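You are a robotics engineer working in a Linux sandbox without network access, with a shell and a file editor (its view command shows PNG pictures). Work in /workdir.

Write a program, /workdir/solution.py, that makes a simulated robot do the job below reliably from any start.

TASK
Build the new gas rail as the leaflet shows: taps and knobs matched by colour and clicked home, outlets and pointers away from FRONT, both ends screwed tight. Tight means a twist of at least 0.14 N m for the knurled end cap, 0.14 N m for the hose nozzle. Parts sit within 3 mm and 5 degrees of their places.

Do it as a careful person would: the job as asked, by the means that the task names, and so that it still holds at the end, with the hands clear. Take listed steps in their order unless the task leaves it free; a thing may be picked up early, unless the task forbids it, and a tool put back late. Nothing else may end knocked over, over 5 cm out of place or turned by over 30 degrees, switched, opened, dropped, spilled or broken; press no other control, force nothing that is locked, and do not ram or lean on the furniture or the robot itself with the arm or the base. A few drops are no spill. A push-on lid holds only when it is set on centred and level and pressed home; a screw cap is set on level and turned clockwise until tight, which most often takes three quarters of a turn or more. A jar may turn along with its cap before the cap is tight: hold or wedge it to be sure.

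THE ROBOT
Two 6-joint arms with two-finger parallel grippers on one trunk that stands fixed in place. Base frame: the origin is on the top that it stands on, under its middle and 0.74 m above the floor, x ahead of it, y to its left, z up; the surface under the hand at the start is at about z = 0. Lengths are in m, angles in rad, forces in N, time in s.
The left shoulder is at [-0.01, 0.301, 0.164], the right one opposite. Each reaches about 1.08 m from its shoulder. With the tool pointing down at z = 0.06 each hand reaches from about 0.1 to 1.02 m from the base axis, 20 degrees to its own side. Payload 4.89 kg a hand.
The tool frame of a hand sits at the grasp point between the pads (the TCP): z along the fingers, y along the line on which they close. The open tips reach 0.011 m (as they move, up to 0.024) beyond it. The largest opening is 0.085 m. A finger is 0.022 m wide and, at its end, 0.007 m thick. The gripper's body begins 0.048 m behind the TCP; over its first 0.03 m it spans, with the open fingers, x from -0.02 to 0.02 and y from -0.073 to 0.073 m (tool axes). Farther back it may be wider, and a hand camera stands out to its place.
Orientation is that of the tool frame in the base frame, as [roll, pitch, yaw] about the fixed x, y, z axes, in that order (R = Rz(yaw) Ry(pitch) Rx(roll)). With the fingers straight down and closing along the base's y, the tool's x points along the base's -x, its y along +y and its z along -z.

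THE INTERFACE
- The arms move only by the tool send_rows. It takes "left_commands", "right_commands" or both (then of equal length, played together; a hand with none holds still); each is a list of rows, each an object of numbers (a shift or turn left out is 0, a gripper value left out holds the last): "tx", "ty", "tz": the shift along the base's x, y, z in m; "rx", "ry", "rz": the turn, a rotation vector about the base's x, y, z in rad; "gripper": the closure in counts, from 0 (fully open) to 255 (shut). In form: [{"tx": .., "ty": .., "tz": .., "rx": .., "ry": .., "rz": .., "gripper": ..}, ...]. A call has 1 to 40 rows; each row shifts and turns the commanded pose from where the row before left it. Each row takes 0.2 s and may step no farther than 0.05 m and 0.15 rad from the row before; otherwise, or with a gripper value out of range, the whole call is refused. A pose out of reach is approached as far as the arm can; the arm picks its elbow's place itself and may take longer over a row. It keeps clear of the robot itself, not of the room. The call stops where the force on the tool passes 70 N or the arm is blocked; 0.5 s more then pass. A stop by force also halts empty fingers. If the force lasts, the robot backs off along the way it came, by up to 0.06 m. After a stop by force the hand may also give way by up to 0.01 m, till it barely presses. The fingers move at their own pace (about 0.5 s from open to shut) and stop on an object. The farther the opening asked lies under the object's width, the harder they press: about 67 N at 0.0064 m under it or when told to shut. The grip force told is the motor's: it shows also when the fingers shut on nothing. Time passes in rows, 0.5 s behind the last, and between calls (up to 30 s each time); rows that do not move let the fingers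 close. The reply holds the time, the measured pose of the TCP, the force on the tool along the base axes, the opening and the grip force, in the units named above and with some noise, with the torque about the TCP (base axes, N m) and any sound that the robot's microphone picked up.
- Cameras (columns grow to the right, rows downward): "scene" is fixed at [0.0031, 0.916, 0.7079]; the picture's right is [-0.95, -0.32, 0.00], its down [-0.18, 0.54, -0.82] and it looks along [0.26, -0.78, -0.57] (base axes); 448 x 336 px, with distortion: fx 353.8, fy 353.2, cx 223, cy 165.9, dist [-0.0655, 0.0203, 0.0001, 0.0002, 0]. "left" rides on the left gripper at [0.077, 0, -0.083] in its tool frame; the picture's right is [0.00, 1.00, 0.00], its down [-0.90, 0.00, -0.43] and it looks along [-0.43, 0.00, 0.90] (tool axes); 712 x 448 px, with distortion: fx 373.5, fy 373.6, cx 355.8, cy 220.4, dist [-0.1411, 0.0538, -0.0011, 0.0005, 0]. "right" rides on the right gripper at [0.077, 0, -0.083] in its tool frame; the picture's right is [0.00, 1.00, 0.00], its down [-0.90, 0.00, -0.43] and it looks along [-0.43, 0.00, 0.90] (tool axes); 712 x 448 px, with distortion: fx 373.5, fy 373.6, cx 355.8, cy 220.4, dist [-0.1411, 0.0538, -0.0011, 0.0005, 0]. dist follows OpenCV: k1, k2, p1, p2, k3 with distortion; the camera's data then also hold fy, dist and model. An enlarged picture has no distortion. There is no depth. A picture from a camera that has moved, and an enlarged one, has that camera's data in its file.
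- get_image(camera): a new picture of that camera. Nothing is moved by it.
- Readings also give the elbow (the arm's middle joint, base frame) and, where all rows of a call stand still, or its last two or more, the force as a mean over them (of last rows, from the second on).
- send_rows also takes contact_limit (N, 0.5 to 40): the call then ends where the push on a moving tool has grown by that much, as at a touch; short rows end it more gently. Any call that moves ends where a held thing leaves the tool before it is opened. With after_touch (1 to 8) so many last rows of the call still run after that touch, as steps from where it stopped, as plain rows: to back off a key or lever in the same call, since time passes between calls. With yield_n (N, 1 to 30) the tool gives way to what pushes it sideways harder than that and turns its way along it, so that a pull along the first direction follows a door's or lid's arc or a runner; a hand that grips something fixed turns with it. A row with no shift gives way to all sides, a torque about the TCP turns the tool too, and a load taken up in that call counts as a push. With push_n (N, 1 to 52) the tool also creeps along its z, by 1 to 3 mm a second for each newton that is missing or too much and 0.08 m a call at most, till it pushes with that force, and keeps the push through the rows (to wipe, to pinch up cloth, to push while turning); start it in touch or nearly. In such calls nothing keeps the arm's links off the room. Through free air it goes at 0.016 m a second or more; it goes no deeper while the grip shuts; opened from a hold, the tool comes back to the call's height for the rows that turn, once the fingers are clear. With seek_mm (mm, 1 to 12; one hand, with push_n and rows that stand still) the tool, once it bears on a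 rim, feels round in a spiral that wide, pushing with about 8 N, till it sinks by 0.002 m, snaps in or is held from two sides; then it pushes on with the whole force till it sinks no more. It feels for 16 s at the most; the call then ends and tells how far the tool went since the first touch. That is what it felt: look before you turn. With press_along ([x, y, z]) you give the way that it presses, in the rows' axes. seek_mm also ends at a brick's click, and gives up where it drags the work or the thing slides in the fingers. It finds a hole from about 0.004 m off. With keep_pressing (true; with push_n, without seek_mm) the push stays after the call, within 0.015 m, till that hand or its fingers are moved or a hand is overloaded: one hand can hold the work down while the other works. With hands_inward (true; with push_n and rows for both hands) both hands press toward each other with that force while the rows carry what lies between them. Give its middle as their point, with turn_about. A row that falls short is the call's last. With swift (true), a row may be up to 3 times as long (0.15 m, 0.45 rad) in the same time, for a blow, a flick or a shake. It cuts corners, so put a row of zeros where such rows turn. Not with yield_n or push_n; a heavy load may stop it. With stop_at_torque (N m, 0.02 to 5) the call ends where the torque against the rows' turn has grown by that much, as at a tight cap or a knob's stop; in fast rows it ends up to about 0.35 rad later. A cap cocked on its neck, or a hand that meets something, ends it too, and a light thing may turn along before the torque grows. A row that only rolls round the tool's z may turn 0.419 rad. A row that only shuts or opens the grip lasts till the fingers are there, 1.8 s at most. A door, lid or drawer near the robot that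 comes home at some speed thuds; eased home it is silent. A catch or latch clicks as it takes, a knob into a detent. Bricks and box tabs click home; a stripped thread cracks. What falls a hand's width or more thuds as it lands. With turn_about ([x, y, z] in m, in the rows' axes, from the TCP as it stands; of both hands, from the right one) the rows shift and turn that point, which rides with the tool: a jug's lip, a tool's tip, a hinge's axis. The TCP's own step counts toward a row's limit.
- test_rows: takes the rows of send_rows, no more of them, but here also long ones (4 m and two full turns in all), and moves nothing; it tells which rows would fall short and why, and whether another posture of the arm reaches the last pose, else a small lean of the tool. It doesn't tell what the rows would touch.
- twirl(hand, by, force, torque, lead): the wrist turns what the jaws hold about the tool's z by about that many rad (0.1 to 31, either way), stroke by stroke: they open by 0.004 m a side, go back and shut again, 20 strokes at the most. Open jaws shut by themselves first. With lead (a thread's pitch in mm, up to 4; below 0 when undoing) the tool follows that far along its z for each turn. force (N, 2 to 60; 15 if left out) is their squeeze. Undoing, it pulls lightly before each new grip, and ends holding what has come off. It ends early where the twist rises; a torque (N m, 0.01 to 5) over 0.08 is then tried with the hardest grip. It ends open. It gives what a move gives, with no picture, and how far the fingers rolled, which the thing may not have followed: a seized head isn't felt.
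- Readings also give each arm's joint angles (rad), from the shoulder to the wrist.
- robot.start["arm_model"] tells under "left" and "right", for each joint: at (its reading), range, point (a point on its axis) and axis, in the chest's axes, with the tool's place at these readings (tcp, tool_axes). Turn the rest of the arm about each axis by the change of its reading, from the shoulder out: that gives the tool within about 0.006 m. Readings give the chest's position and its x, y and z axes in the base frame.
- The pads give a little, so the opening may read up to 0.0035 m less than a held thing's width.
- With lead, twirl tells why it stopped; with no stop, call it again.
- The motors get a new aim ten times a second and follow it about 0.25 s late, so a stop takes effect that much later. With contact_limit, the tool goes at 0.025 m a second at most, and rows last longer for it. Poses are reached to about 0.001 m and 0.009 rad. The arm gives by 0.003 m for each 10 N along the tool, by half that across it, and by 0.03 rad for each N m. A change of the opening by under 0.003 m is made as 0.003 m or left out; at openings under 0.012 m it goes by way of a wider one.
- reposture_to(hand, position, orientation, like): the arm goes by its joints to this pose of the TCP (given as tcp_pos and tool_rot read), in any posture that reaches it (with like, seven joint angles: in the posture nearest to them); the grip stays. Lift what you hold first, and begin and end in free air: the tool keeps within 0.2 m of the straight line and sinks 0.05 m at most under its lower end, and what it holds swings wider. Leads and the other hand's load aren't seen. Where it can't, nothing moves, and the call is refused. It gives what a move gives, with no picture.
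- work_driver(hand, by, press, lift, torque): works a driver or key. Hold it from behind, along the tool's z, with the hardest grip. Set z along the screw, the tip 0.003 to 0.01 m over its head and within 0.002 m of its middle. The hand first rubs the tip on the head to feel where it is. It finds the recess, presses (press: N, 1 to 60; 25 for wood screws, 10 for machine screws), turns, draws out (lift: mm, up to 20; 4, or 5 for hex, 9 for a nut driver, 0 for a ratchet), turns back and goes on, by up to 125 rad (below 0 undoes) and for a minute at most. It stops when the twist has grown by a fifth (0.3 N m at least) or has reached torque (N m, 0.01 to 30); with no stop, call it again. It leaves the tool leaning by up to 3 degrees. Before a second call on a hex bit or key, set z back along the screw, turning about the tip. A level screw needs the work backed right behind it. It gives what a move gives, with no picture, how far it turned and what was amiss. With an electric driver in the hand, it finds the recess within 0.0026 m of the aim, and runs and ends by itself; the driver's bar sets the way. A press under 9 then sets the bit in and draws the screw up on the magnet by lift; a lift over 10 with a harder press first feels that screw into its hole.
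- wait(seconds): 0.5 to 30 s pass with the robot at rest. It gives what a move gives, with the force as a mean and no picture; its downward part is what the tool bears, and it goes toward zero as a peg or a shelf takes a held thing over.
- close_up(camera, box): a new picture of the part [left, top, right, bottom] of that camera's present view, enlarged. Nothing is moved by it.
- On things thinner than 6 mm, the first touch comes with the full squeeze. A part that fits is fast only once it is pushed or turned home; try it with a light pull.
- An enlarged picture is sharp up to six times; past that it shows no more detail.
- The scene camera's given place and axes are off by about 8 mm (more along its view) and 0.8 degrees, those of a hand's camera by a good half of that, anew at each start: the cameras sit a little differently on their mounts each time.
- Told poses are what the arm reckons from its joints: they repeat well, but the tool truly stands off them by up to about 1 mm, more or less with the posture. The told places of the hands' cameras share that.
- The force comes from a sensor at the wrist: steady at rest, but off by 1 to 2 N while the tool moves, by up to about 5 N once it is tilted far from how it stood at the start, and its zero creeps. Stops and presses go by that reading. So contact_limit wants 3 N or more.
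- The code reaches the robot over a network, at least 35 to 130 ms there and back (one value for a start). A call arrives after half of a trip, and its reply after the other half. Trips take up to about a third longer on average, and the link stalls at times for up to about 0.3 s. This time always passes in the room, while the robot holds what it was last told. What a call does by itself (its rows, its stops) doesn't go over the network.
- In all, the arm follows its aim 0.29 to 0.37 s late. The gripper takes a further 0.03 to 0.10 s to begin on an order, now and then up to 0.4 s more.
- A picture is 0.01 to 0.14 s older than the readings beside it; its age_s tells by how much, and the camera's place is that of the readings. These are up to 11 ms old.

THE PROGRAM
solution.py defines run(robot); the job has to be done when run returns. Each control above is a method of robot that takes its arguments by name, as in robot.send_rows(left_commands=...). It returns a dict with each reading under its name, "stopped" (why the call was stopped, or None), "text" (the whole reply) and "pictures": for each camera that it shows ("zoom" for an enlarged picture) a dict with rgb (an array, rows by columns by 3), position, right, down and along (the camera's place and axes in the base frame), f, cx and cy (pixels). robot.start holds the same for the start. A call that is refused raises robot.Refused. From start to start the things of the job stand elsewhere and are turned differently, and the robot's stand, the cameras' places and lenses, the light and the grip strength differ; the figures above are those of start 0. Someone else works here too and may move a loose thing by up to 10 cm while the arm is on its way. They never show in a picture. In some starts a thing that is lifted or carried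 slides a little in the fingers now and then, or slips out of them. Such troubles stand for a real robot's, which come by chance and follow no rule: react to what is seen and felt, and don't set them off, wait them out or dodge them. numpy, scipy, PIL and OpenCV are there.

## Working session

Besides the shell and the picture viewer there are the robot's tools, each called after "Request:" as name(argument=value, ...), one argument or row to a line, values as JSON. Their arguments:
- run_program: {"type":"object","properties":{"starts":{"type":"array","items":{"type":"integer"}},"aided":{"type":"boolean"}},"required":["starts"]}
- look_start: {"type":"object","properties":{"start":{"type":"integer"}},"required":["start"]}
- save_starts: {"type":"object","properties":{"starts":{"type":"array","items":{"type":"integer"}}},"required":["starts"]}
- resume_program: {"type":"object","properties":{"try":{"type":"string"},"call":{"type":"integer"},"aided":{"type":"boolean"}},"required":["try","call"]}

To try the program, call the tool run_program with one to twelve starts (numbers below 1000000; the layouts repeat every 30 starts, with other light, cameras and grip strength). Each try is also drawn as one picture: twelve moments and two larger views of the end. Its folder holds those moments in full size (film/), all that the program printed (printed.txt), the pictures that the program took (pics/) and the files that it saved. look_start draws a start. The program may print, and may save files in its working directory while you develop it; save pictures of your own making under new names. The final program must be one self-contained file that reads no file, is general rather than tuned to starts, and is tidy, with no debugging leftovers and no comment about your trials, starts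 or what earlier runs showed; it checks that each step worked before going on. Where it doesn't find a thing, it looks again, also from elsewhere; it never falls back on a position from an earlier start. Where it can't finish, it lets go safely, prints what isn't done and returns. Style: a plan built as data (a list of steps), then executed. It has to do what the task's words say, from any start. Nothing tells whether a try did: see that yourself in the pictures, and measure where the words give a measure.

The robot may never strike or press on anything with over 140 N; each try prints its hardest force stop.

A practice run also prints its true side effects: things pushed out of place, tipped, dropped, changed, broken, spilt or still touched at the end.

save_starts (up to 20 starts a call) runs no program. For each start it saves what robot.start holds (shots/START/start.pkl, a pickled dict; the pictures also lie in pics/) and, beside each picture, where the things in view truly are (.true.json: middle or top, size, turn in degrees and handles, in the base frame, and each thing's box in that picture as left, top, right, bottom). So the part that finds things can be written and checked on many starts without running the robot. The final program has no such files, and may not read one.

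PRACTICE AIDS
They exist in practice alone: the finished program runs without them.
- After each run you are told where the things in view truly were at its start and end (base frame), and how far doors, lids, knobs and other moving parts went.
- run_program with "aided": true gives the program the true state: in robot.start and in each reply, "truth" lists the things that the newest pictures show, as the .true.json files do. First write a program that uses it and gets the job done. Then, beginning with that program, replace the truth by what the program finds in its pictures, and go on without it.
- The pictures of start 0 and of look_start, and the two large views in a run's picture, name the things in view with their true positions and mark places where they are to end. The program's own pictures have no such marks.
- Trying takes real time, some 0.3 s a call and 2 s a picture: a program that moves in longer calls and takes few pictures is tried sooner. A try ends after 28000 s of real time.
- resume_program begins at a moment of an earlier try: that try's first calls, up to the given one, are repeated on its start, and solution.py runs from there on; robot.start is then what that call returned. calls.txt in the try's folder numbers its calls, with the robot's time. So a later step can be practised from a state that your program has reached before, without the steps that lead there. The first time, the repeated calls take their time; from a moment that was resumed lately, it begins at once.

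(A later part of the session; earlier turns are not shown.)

View /workdir/runs/024_start99/film.png

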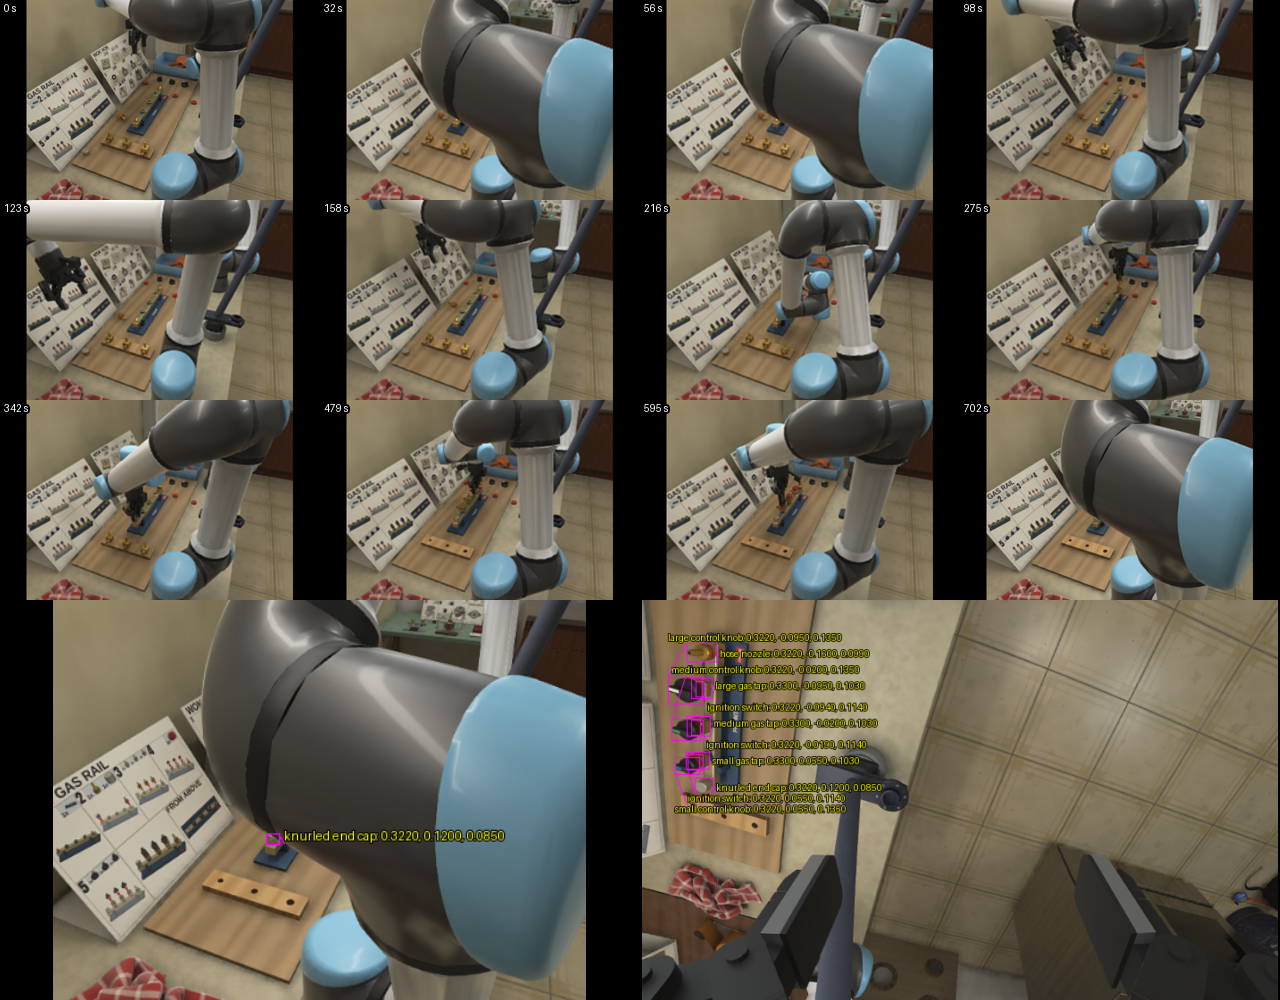

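View /workdir/runs/024_start92/film.png

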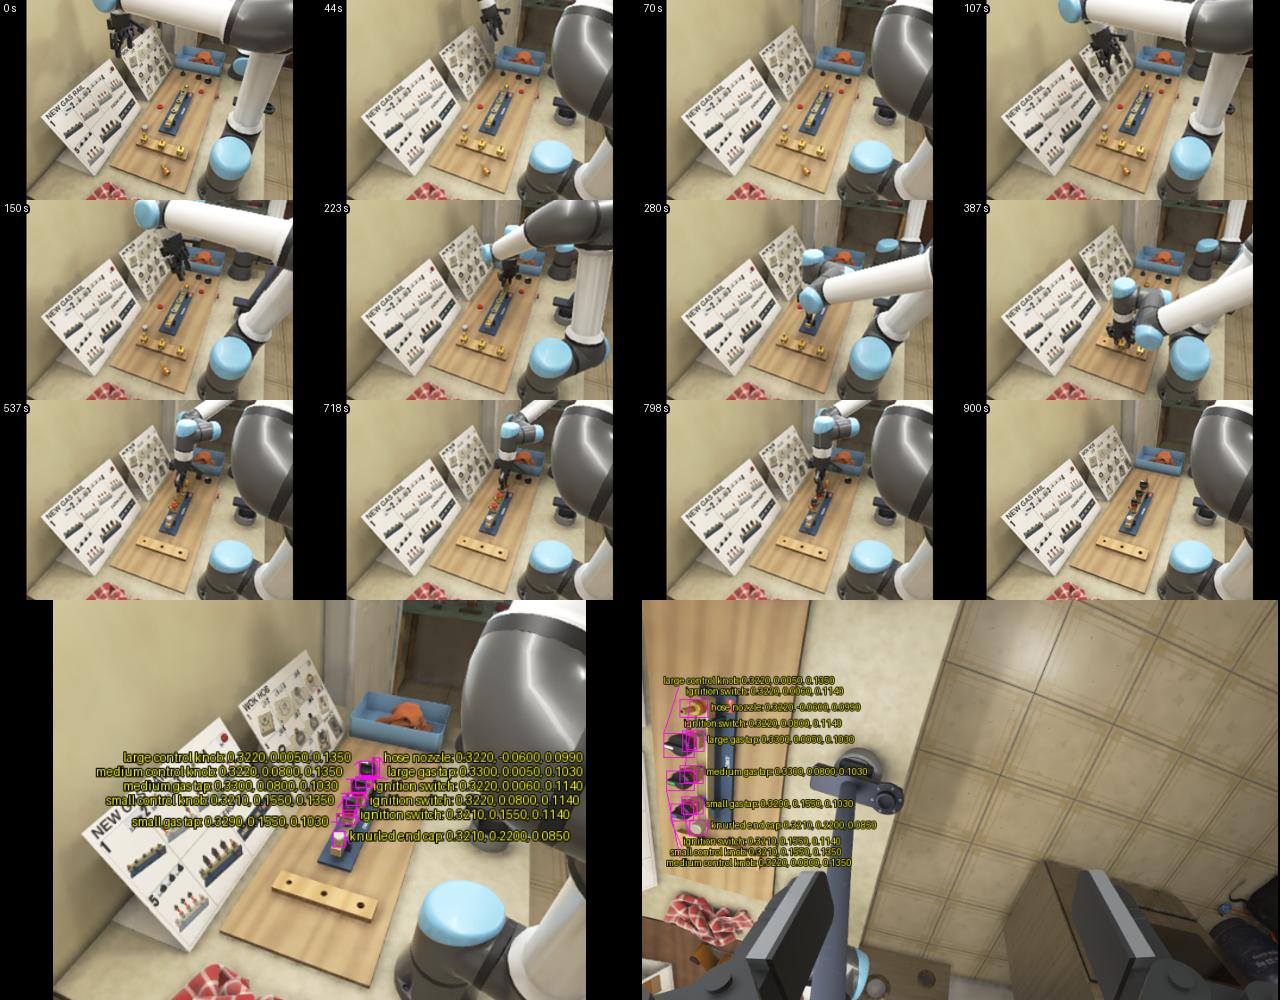

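View /workdir/runs/024_start91/film.png

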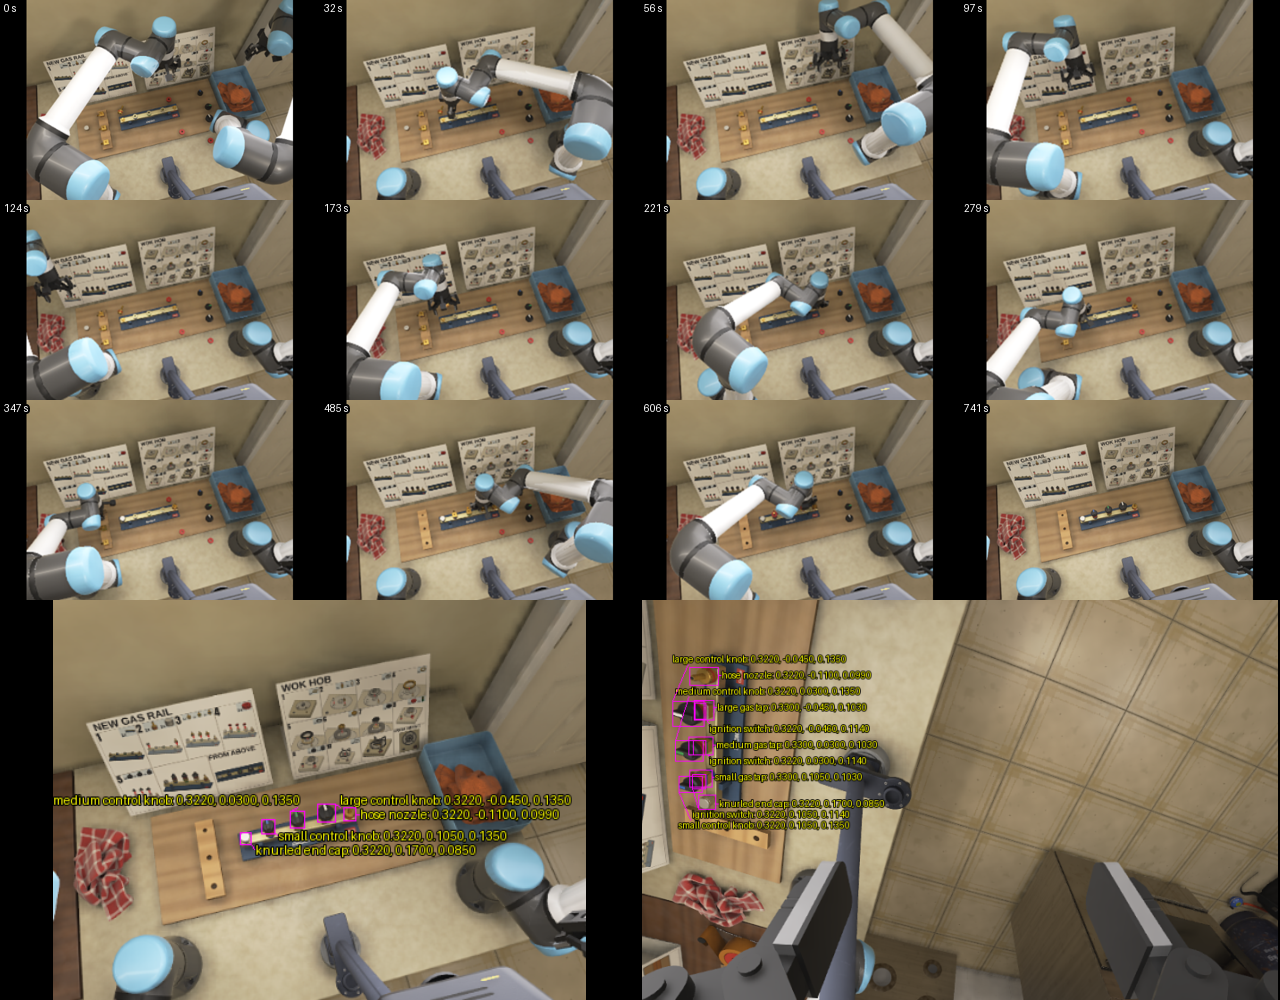

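View /workdir/runs/024_start93/film.png

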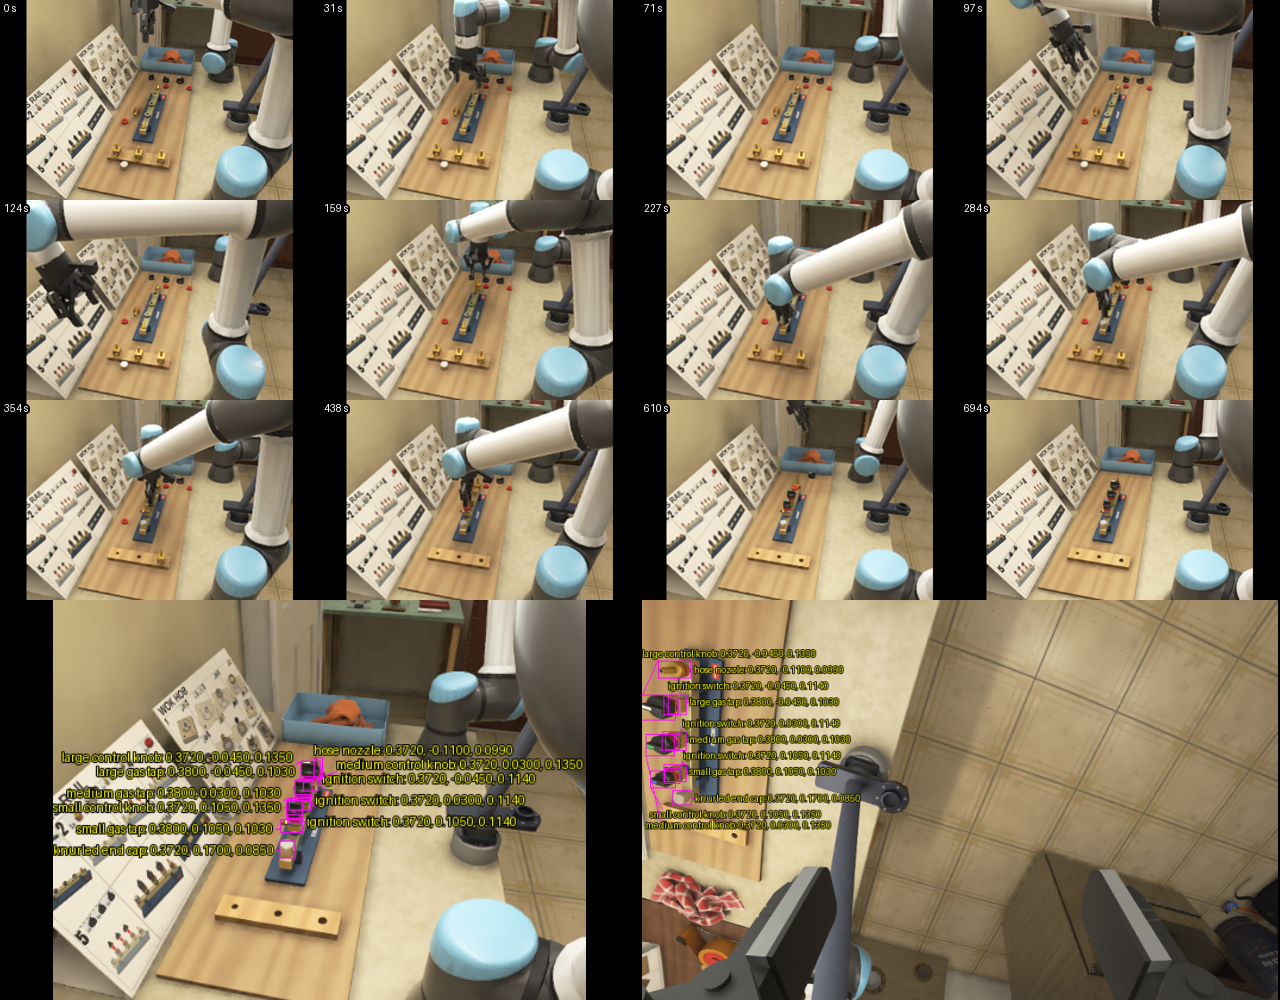

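```bash
cd /workdir && for d in runs/024_*; do echo "$d $(cmp -s $d/solution.py solution.py && echo same-file) | $(tr '\n' '|' < $d/printed.txt) stops: $(grep -ci 'stop' $d/calls.txt)"; done
```

```text
runs/024_start101 same-file | The gas rail is built.| stops: 0
runs/024_start102 same-file | The gas rail is built.| stops: 0
runs/024_start104 same-file | The gas rail is built.| stops: 0
runs/024_start112 same-file | The gas rail is built.| stops: 0
runs/024_start91 same-file | Setback: the fingers did not close on the hose nozzle|The gas rail is built.| stops: 0
runs/024_start92 same-file | Setback: the fingers did not close on the ignition switch|The gas rail is built.| stops: 0
runs/024_start93 same-file | Setback: the fingers did not close on the white knob|The gas rail is built.| stops: 0
runs/024_start94 same-file | The gas rail is built.| stops: 0
runs/024_start96 same-file | The gas rail is built.| stops: 0
runs/024_start97 same-file | The gas rail is built.| stops: 0
runs/024_start98 same-file | The gas rail is built.| stops: 0
runs/024_start99 same-file | Setback: the hose nozzle slipped out of the fingers|The gas rail is built.| stops: 0
```

Request:
run_program(
  starts=[90,95,100,103,105,106,107,108,109],
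)

```text
start 90: the program ran to its end; ended at 731 s after 550 calls; force stops 0; side effects: none; picture: runs/025_start90/film.png
truly, at the start (base frame, m): ignition switch middle [0.51, -0.181, 0.018], turned -104.0 degrees; ignition switch middle [0.341, -0.13, 0.018], turned 61.0 degrees; small gas tap middle [0.442, 0.338, 0.047], turned 0.0 degrees; small control knob middle [0.442, -0.24, 0.025], turned -70.0 degrees; medium gas tap middle [0.362, 0.338, 0.047], turned 0.0 degrees; medium control knob middle [0.362, -0.24, 0.025], turned -125.0 degrees; large gas tap middle [0.282, 0.338, 0.047], turned 0.0 degrees; large control knob middle [0.282, -0.24, 0.025], turned -80.0 degrees; knurled end cap middle [0.436, 0.454, 0.023], turned 124.0 degrees; hose nozzle middle [0.512, 0.194, 0.026], turned -52.0 degrees; orange t-shirt middle [0.368, -0.428, 0.036], its own corners (two of the hem, then the upper outer ends) [[0.372, -0.507, 0.005], [0.364, -0.435, 0.005], [0.466, -0.379, 0.005], [0.291, -0.483, 0.005]], the middle of its top edge [0.391, -0.344, 0.009], 21% lying open; washing basket middle [0.377, -0.431, 0.04], turned 0.0 degrees; checked tea towel middle [0.405, 0.62, 0.021], its own corners [[0.261, 0.62, 0.001], [0.417, 0.556, 0.001], [0.503, 0.685, 0.001], [0.367, 0.663, 0.004]], 22% lying open; wok hob leaflet middle [0.641, -0.155, 0.133], turned -90.0 degrees; gas rail leaflet middle [0.651, 0.299, 0.133], turned -91.0 degrees
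truly, at the end (base frame, m): ignition switch middle [0.372, 0.08, 0.114], turned -30.0 degrees; ignition switch middle [0.372, 0.155, 0.114], turned 90.0 degrees; ignition switch middle [0.372, 0.005, 0.114], turned -124.0 degrees; small gas tap middle [0.38, 0.155, 0.103], turned -90.0 degrees; small control knob middle [0.372, 0.155, 0.135], turned -90.0 degrees; medium gas tap middle [0.38, 0.08, 0.103], turned -90.0 degrees; medium control knob middle [0.372, 0.08, 0.135], turned -90.0 degrees; large gas tap middle [0.38, 0.005, 0.103], turned -90.0 degrees; large control knob middle [0.372, 0.005, 0.135], turned -90.0 degrees; knurled end cap middle [0.372, 0.22, 0.085], turned 98.0 degrees; hose nozzle middle [0.372, -0.06, 0.099], turned -115.0 degrees
The gas rail is built.

start 95: the program ran to its end; ended at 745 s after 561 calls; force stops 0; side effects: none; picture: runs/025_start95/film.png
truly, at the start (base frame, m): ignition switch middle [0.502, -0.067, 0.018], turned 178.0 degrees; ignition switch middle [0.337, -0.175, 0.018], turned -26.0 degrees; ignition switch middle [0.208, -0.21, 0.013], turned 103.0 degrees; small gas tap middle [0.442, 0.288, 0.047], turned 0.0 degrees; small control knob middle [0.46, -0.288, 0.025], turned -10.0 degrees; medium gas tap middle [0.362, 0.288, 0.047], turned 0.0 degrees; medium control knob middle [0.362, -0.29, 0.025], turned -125.0 degrees; large gas tap middle [0.282, 0.288, 0.047], turned 0.0 degrees; large control knob middle [0.282, -0.29, 0.025], turned -80.0 degrees; knurled end cap middle [0.483, 0.173, 0.023], turned -106.0 degrees; hose nozzle middle [0.477, 0.394, 0.026], turned 152.0 degrees; wok hob leaflet middle [0.641, -0.205, 0.133], turned -90.0 degrees; gas rail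 leaflet middle [0.641, 0.265, 0.133], turned -90.0 degrees; new gas manifold middle [0.372, 0.03, 0.051], turned -90.0 degrees; orange t-shirt middle [0.368, -0.478, 0.036], its own corners (two of the hem, then the upper outer ends) [[0.372, -0.557, 0.005], [0.364, -0.485, 0.005], [0.466, -0.429, 0.005], [0.291, -0.533, 0.005]], the middle of its top edge [0.391, -0.394, 0.009], 21% lying open; gas rail work board middle [0.372, 0.03, 0.014], turned -90.0 degrees
truly, at the end (base frame, m): ignition switch middle [0.372, -0.045, 0.114], turned 146.0 degrees; ignition switch middle [0.371, 0.105, 0.114], turned 35.0 degrees; ignition switch middle [0.372, 0.03, 0.114], turned -170.0 degrees; small gas tap middle [0.379, 0.105, 0.103], turned -89.0 degrees; small control knob middle [0.371, 0.105, 0.135], turned -89.0 degrees; medium gas tap middle [0.379, 0.03, 0.103], turned -89.0 degrees; medium control knob middle [0.371, 0.03, 0.135], turned -89.0 degrees; large gas tap middle [0.379, -0.045, 0.103], turned -89.0 degrees; large control knob middle [0.371, -0.045, 0.135], turned -89.0 degrees; knurled end cap middle [0.371, 0.17, 0.085], turned -100.0 degrees; hose nozzle middle [0.372, -0.11, 0.099], turned 25.0 degrees
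Setback: the fingers did not close on the ignition switch
The gas rail is built.

start 100: the program ran to its end; ended at 777 s after 573 calls; force stops 0; side effects: none; picture: runs/025_start100/film.png
truly, at the start (base frame, m): ignition switch middle [0.436, 0.061, 0.018], turned -116.0 degrees; ignition switch middle [0.293, -0.123, 0.018], turned -110.0 degrees; ignition switch middle [0.194, -0.087, 0.018], turned -114.0 degrees; small gas tap middle [0.392, 0.338, 0.047], turned 0.0 degrees; small control knob middle [0.392, -0.24, 0.025], turned -70.0 degrees; medium gas tap middle [0.312, 0.338, 0.047], turned 0.0 degrees; medium control knob middle [0.312, -0.24, 0.025], turned -125.0 degrees; large gas tap middle [0.232, 0.338, 0.047], turned 0.0 degrees; large control knob middle [0.232, -0.24, 0.025], turned -80.0 degrees; knurled end cap middle [0.326, 0.475, 0.023], turned -92.0 degrees; hose nozzle middle [0.347, 0.392, 0.026], turned -154.0 degrees; gas rail leaflet middle [0.597, 0.285, 0.133], turned -92.0 degrees; wok hob leaflet middle [0.591, -0.155, 0.133], turned -90.0 degrees; new gas manifold middle [0.322, 0.08, 0.051], turned -90.0 degrees; orange t-shirt middle [0.318, -0.428, 0.036], its own corners (two of the hem, then the upper outer ends) [[0.322, -0.507, 0.005], [0.314, -0.435, 0.005], [0.416, -0.379, 0.005], [0.241, -0.483, 0.005]], the middle of its top edge [0.341, -0.344, 0.009], 21% lying open; gas rail work board middle [0.322, 0.08, 0.014], turned -90.0 degrees
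truly, at the end (base frame, m): ignition switch middle [0.323, 0.155, 0.114], turned -105.0 degrees; ignition switch middle [0.322, 0.08, 0.114], turned -97.0 degrees; ignition switch middle [0.322, 0.005, 0.114], turned -114.0 degrees; small gas tap middle [0.33, 0.155, 0.103], turned -90.0 degrees; small control knob middle [0.322, 0.155, 0.135], turned -91.0 degrees; medium gas tap middle [0.33, 0.08, 0.103], turned -90.0 degrees; medium control knob middle [0.322, 0.08, 0.135], turned -90.0 degrees; large gas tap middle [0.33, 0.005, 0.103], turned -90.0 degrees; large control knob middle [0.322, 0.005, 0.135], turned -91.0 degrees; knurled end cap middle [0.322, 0.22, 0.085], turned -145.0 degrees; hose nozzle middle [0.322, -0.06, 0.099], turned -71.0 degrees
Setback: the end cap slipped out of the fingers
The gas rail is built.

start 103: the program ran to its end; ended at 748 s after 549 calls; force stops 0; side effects: none; picture: runs/025_start103/film.png
truly, at the start (base frame, m): ignition switch middle [0.273, -0.071, 0.018], turned 159.0 degrees; ignition switch middle [0.137, -0.163, 0.006], turned -130.0 degrees; small gas tap middle [0.392, 0.388, 0.047], turned 0.0 degrees; small control knob middle [0.402, -0.21, 0.025], turned 141.0 degrees; medium gas tap middle [0.312, 0.388, 0.047], turned 0.0 degrees; medium control knob middle [0.312, -0.19, 0.025], turned -125.0 degrees; large gas tap middle [0.232, 0.388, 0.047], turned 0.0 degrees; large control knob middle [0.232, -0.19, 0.025], turned -80.0 degrees; knurled end cap middle [0.277, 0.44, 0.023], turned 43.0 degrees; hose nozzle middle [0.351, 0.566, 0.014], turned 113.0 degrees; wok hob leaflet middle [0.591, -0.105, 0.133], turned -90.0 degrees; checked tea towel middle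 [0.355, 0.67, 0.021], its own corners [[0.211, 0.67, 0.001], [0.367, 0.606, 0.001], [0.453, 0.734, 0.001], [0.318, 0.713, 0.004]], 22% lying open; red tape gun middle [0.238, 0.865, 0.029], turned 0.0 degrees; orange t-shirt middle [0.318, -0.378, 0.036], its own corners (two of the hem, then the upper outer ends) [[0.322, -0.457, 0.005], [0.314, -0.385, 0.005], [0.416, -0.329, 0.005], [0.241, -0.433, 0.005]], the middle of its top edge [0.341, -0.294, 0.009], 21% lying open; washing basket middle [0.327, -0.381, 0.04], turned 0.0 degrees; brown carton right top flap middle [0.309, 1.06, 0.004], turned to -0.0 degrees (shut 90.0, open 0.0)
truly, at the end (base frame, m): ignition switch middle [0.322, 0.054, 0.114], turned 132.0 degrees; ignition switch middle [0.323, 0.205, 0.114], turned -141.0 degrees; ignition switch middle [0.322, 0.13, 0.114], turned -84.0 degrees; small gas tap middle [0.33, 0.205, 0.103], turned -90.0 degrees; small control knob middle [0.322, 0.205, 0.135], turned -90.0 degrees; medium gas tap middle [0.33, 0.13, 0.103], turned -91.0 degrees; medium control knob middle [0.322, 0.13, 0.135], turned -90.0 degrees; large gas tap middle [0.33, 0.055, 0.103], turned -90.0 degrees; large control knob middle [0.322, 0.055, 0.135], turned -91.0 degrees; knurled end cap middle [0.322, 0.27, 0.085], turned 35.0 degrees; hose nozzle middle [0.322, -0.01, 0.099], turned 127.0 degrees
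truly, parts that move: brown carton right top flap turns from 90 (shut) to 0 (open) degrees: -0 at the start, -0 to -0 on the way, -0 at the end
The gas rail is built.

start 105: the program ran to its end; ended at 722 s after 531 calls; force stops 0; side effects: none; picture: runs/025_start105/film.png
truly, at the start (base frame, m): ignition switch middle [0.488, -0.148, 0.018], turned 147.0 degrees; ignition switch middle [0.294, -0.21, 0.018], turned 69.0 degrees; small gas tap middle [0.442, 0.288, 0.047], turned 0.0 degrees; small control knob middle [0.442, -0.29, 0.025], turned -70.0 degrees; medium gas tap middle [0.362, 0.288, 0.047], turned 0.0 degrees; medium control knob middle [0.357, -0.27, 0.025], turned 148.0 degrees; large gas tap middle [0.282, 0.288, 0.047], turned 0.0 degrees; large control knob middle [0.282, -0.29, 0.025], turned -80.0 degrees; knurled end cap middle [0.469, 0.398, 0.023], turned -30.0 degrees; hose nozzle middle [0.502, 0.047, 0.026], turned 74.0 degrees; orange t-shirt middle [0.368, -0.478, 0.036], its own corners (two of the hem, then the upper outer ends) [[0.372, -0.557, 0.005], [0.364, -0.485, 0.005], [0.466, -0.429, 0.005], [0.291, -0.533, 0.005]], the middle of its top edge [0.391, -0.394, 0.009], 21% lying open; new gas manifold middle [0.372, 0.03, 0.051], turned -90.0 degrees; washing basket middle [0.377, -0.481, 0.04], turned 0.0 degrees; gas rail work board middle [0.372, 0.03, 0.014], turned -90.0 degrees; wok hob leaflet middle [0.641, -0.205, 0.133], turned -90.0 degrees
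truly, at the end (base frame, m): ignition switch middle [0.373, 0.105, 0.114], turned 148.0 degrees; ignition switch middle [0.372, 0.03, 0.114], turned 100.0 degrees; ignition switch middle [0.372, -0.045, 0.114], turned 10.0 degrees; small gas tap middle [0.38, 0.105, 0.103], turned -90.0 degrees; small control knob middle [0.372, 0.105, 0.135], turned -90.0 degrees; medium gas tap middle [0.38, 0.03, 0.103], turned -90.0 degrees; medium control knob middle [0.372, 0.03, 0.135], turned -90.0 degrees; large gas tap middle [0.38, -0.045, 0.103], turned -89.0 degrees; large control knob middle [0.372, -0.045, 0.135], turned -90.0 degrees; knurled end cap middle [0.372, 0.17, 0.085], turned -53.0 degrees; hose nozzle middle [0.372, -0.11, 0.099], turned -119.0 degrees
The gas rail is built.

start 106: the program ran to its end; ended at 809 s after 600 calls; force stops 0; side effects: none; picture: runs/025_start106/film.png
truly, at the start (base frame, m): ignition switch middle [0.511, 0.091, 0.018], turned 60.0 degrees; ignition switch middle [0.361, -0.223, 0.018], turned -179.0 degrees; small gas tap middle [0.442, 0.288, 0.047], turned 0.0 degrees; small control knob middle [0.439, -0.309, 0.025], turned 55.0 degrees; medium gas tap middle [0.362, 0.288, 0.047], turned 0.0 degrees; medium control knob middle [0.371, -0.308, 0.025], turned -146.0 degrees; large gas tap middle [0.282, 0.288, 0.047], turned 0.0 degrees; large control knob middle [0.282, -0.29, 0.025], turned -80.0 degrees; knurled end cap middle [0.498, 0.195, 0.023], turned -67.0 degrees; hose nozzle middle [0.368, 0.395, 0.026], turned -144.0 degrees; wok hob leaflet middle [0.641, -0.205, 0.133], turned -90.0 degrees; gas rail leaflet middle [0.649, 0.293, 0.133], turned -90.0 degrees; new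 gas manifold middle [0.372, 0.03, 0.051], turned -90.0 degrees; gas rail work board middle [0.372, 0.03, 0.014], turned -90.0 degrees; orange t-shirt middle [0.368, -0.478, 0.036], its own corners (two of the hem, then the upper outer ends) [[0.372, -0.557, 0.005], [0.364, -0.485, 0.005], [0.466, -0.429, 0.005], [0.291, -0.533, 0.005]], the middle of its top edge [0.391, -0.394, 0.009], 21% lying open; washing basket middle [0.377, -0.481, 0.04], turned 0.0 degrees
truly, at the end (base frame, m): ignition switch middle [0.372, -0.045, 0.114], turned 45.0 degrees; ignition switch middle [0.372, 0.106, 0.114], turned -163.0 degrees; ignition switch middle [0.372, 0.03, 0.114], turned -143.0 degrees; small gas tap middle [0.38, 0.105, 0.103], turned -90.0 degrees; small control knob middle [0.372, 0.105, 0.135], turned -90.0 degrees; medium gas tap middle [0.38, 0.03, 0.103], turned -90.0 degrees; medium control knob middle [0.372, 0.03, 0.135], turned -90.0 degrees; large gas tap middle [0.38, -0.045, 0.103], turned -90.0 degrees; large control knob middle [0.372, -0.045, 0.135], turned -90.0 degrees; knurled end cap middle [0.372, 0.17, 0.085], turned -62.0 degrees; hose nozzle middle [0.373, -0.11, 0.099], turned 31.0 degrees
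Setback: the hose nozzle slipped out of the fingers
The gas rail is built.

start 107: the program ran to its end; ended at 1076 s after 729 calls; force stops 0; side effects: none; picture: runs/025_start107/film.png
truly, at the start (base frame, m): ignition switch middle [0.465, 0.173, 0.018], turned 4.0 degrees; ignition switch middle [0.242, -0.032, 0.018], turned 38.0 degrees; ignition switch middle [0.16, -0.219, 0.006], turned 132.0 degrees; small gas tap middle [0.442, 0.388, 0.047], turned 0.0 degrees; small control knob middle [0.442, -0.19, 0.025], turned -70.0 degrees; medium gas tap middle [0.362, 0.388, 0.047], turned 0.0 degrees; medium control knob middle [0.348, -0.185, 0.025], turned 7.0 degrees; large gas tap middle [0.282, 0.388, 0.047], turned 0.0 degrees; large control knob middle [0.282, -0.19, 0.025], turned -80.0 degrees; knurled end cap middle [0.418, 0.332, 0.023], turned 156.0 degrees; hose nozzle middle [0.474, 0.303, 0.026], turned -88.0 degrees; gas rail leaflet middle [0.648, 0.374, 0.133], turned -89.0 degrees; new gas manifold middle [0.372, 0.13, 0.051], turned -90.0 degrees; gas rail work board middle [0.372, 0.13, 0.014], turned -90.0 degrees; wok hob leaflet middle [0.641, -0.105, 0.133], turned -90.0 degrees; orange t-shirt middle [0.368, -0.378, 0.036], its own corners (two of the hem, then the upper outer ends) [[0.372, -0.457, 0.005], [0.364, -0.385, 0.005], [0.466, -0.329, 0.005], [0.291, -0.433, 0.005]], the middle of its top edge [0.391, -0.294, 0.009], 21% lying open
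truly, at the end (base frame, m): ignition switch middle [0.372, 0.205, 0.114], turned 3.0 degrees; ignition switch middle [0.372, 0.129, 0.114], turned 35.0 degrees; ignition switch middle [0.372, 0.055, 0.114], turned 149.0 degrees; small gas tap middle [0.38, 0.205, 0.103], turned -90.0 degrees; small control knob middle [0.372, 0.205, 0.135], turned -90.0 degrees; medium gas tap middle [0.38, 0.13, 0.103], turned -90.0 degrees; medium control knob middle [0.372, 0.13, 0.135], turned -90.0 degrees; large gas tap middle [0.38, 0.055, 0.103], turned -90.0 degrees; large control knob middle [0.372, 0.055, 0.135], turned -90.0 degrees; knurled end cap middle [0.372, 0.27, 0.085], turned 148.0 degrees; hose nozzle middle [0.372, -0.01, 0.099], turned 11.0 degrees
Setback: the blue tap slipped out of the fingers
Setback: the blue tap slipped out of the fingers
Setback: the blue tap slipped out of the fingers
Setback: the fingers did not close on the ignition switch
The gas rail is built.

start 108: the program ran to its end; ended at 714 s after 551 calls; force stops 0; side effects: none; picture: runs/025_start108/film.png
truly, at the start (base frame, m): ignition switch middle [0.502, -0.067, 0.018], turned 72.0 degrees; ignition switch middle [0.268, -0.127, 0.018], turned -79.0 degrees; ignition switch middle [0.226, -0.224, 0.018], turned -13.0 degrees; small gas tap middle [0.442, 0.288, 0.047], turned 0.0 degrees; small control knob middle [0.426, -0.306, 0.025], turned -71.0 degrees; medium gas tap middle [0.362, 0.288, 0.047], turned 0.0 degrees; medium control knob middle [0.362, -0.29, 0.025], turned -125.0 degrees; large gas tap middle [0.282, 0.288, 0.047], turned 0.0 degrees; large control knob middle [0.282, -0.29, 0.025], turned -80.0 degrees; knurled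 end cap middle [0.417, 0.375, 0.023], turned -5.0 degrees; hose nozzle middle [0.391, 0.471, 0.014], turned 76.0 degrees; new gas manifold middle [0.372, 0.03, 0.051], turned -90.0 degrees; gas rail work board middle [0.372, 0.03, 0.014], turned -90.0 degrees; orange t-shirt middle [0.368, -0.478, 0.036], its own corners (two of the hem, then the upper outer ends) [[0.372, -0.557, 0.005], [0.364, -0.485, 0.005], [0.466, -0.429, 0.005], [0.291, -0.533, 0.005]], the middle of its top edge [0.391, -0.394, 0.009], 21% lying open; washing basket middle [0.377, -0.481, 0.04], turned 0.0 degrees; gas rail leaflet middle [0.642, 0.244, 0.133], turned -91.0 degrees
truly, at the end (base frame, m): ignition switch middle [0.372, -0.044, 0.114], turned 73.0 degrees; ignition switch middle [0.373, 0.105, 0.114], turned -67.0 degrees; ignition switch middle [0.372, 0.031, 0.114], turned -61.0 degrees; small gas tap middle [0.38, 0.106, 0.103], turned -91.0 degrees; small control knob middle [0.372, 0.106, 0.135], turned -91.0 degrees; medium gas tap middle [0.38, 0.031, 0.103], turned -90.0 degrees; medium control knob middle [0.372, 0.031, 0.135], turned -90.0 degrees; large gas tap middle [0.38, -0.044, 0.103], turned -90.0 degrees; large control knob middle [0.372, -0.044, 0.135], turned -90.0 degrees; knurled end cap middle [0.372, 0.171, 0.085], turned -31.0 degrees; hose nozzle middle [0.372, -0.109, 0.099], turned 11.0 degrees
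Setback: the ignition switch slipped out of the fingers
The gas rail is built.

start 109: the program ran to its end; ended at 898 s after 388 calls; force stops 0; side effects: none; picture: runs/025_start109/film.png
truly, at the start (base frame, m): ignition switch middle [0.404, 0.007, 0.018], turned 135.0 degrees; ignition switch middle [0.227, -0.028, 0.018], turned -45.0 degrees; ignition switch middle [0.205, -0.132, 0.018], turned 118.0 degrees; small gas tap middle [0.392, 0.388, 0.047], turned 0.0 degrees; small control knob middle [0.392, -0.19, 0.025], turned -70.0 degrees; medium gas tap middle [0.312, 0.388, 0.047], turned 0.0 degrees; medium control knob middle [0.312, -0.19, 0.025], turned -125.0 degrees; large gas tap middle [0.232, 0.388, 0.047], turned 0.0 degrees; large control knob middle [0.232, -0.19, 0.025], turned -80.0 degrees; knurled end cap middle [0.382, 0.558, 0.013], turned 6.0 degrees; hose nozzle middle [0.437, 0.305, 0.026], turned 121.0 degrees; checked tea towel middle [0.355, 0.67, 0.021], its own corners [[0.211, 0.67, 0.001], [0.367, 0.606, 0.001], [0.453, 0.735, 0.001], [0.317, 0.713, 0.004]], 22% lying open; gas rail leaflet middle [0.6, 0.358, 0.133], turned -91.0 degrees; wok hob leaflet middle [0.591, -0.105, 0.133], turned -90.0 degrees; orange t-shirt middle [0.318, -0.378, 0.036], its own corners (two of the hem, then the upper outer ends) [[0.322, -0.457, 0.005], [0.314, -0.385, 0.005], [0.416, -0.329, 0.005], [0.241, -0.433, 0.005]], the middle of its top edge [0.341, -0.294, 0.009], 21% lying open; washing basket middle [0.327, -0.381, 0.04], turned 0.0 degrees
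truly, at the end (base frame, m): ignition switch middle [0.404, 0.007, 0.018], turned 135.0 degrees; ignition switch middle [0.227, -0.028, 0.018], turned -45.0 degrees; ignition switch middle [0.205, -0.132, 0.018], turned 118.0 degrees; small gas tap middle [0.392, 0.388, 0.047], turned 0.0 degrees; small control knob middle [0.392, -0.19, 0.025], turned -70.0 degrees; medium gas tap middle [0.312, 0.388, 0.047], turned 0.0 degrees; medium control knob middle [0.312, -0.19, 0.025], turned -125.0 degrees; large gas tap middle [0.232, 0.388, 0.047], turned 0.0 degrees; large control knob middle [0.232, -0.19, 0.025], turned -80.0 degrees; knurled end cap middle [0.382, 0.558, 0.013], turned 6.0 degrees; hose nozzle middle [0.322, -0.01, 0.099], turned -131.0 degrees
Setback: there is no way to take the end cap
Setback: there is no way to take the end cap
Setback: there is no way to take the end cap
Setback: there is no way to take the end cap
Setback: there is no way to take the end cap
Setback: there is no way to take the end cap
Setback: there is no way to take the end cap
Not done: screw on the end cap; click in the blue tap; click in the green tap; click in the white tap; set a switch on the blue tap; set a switch on the green tap; set a switch on the white tap; click on the blue knob; click on the green knob; click on the white knob
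```

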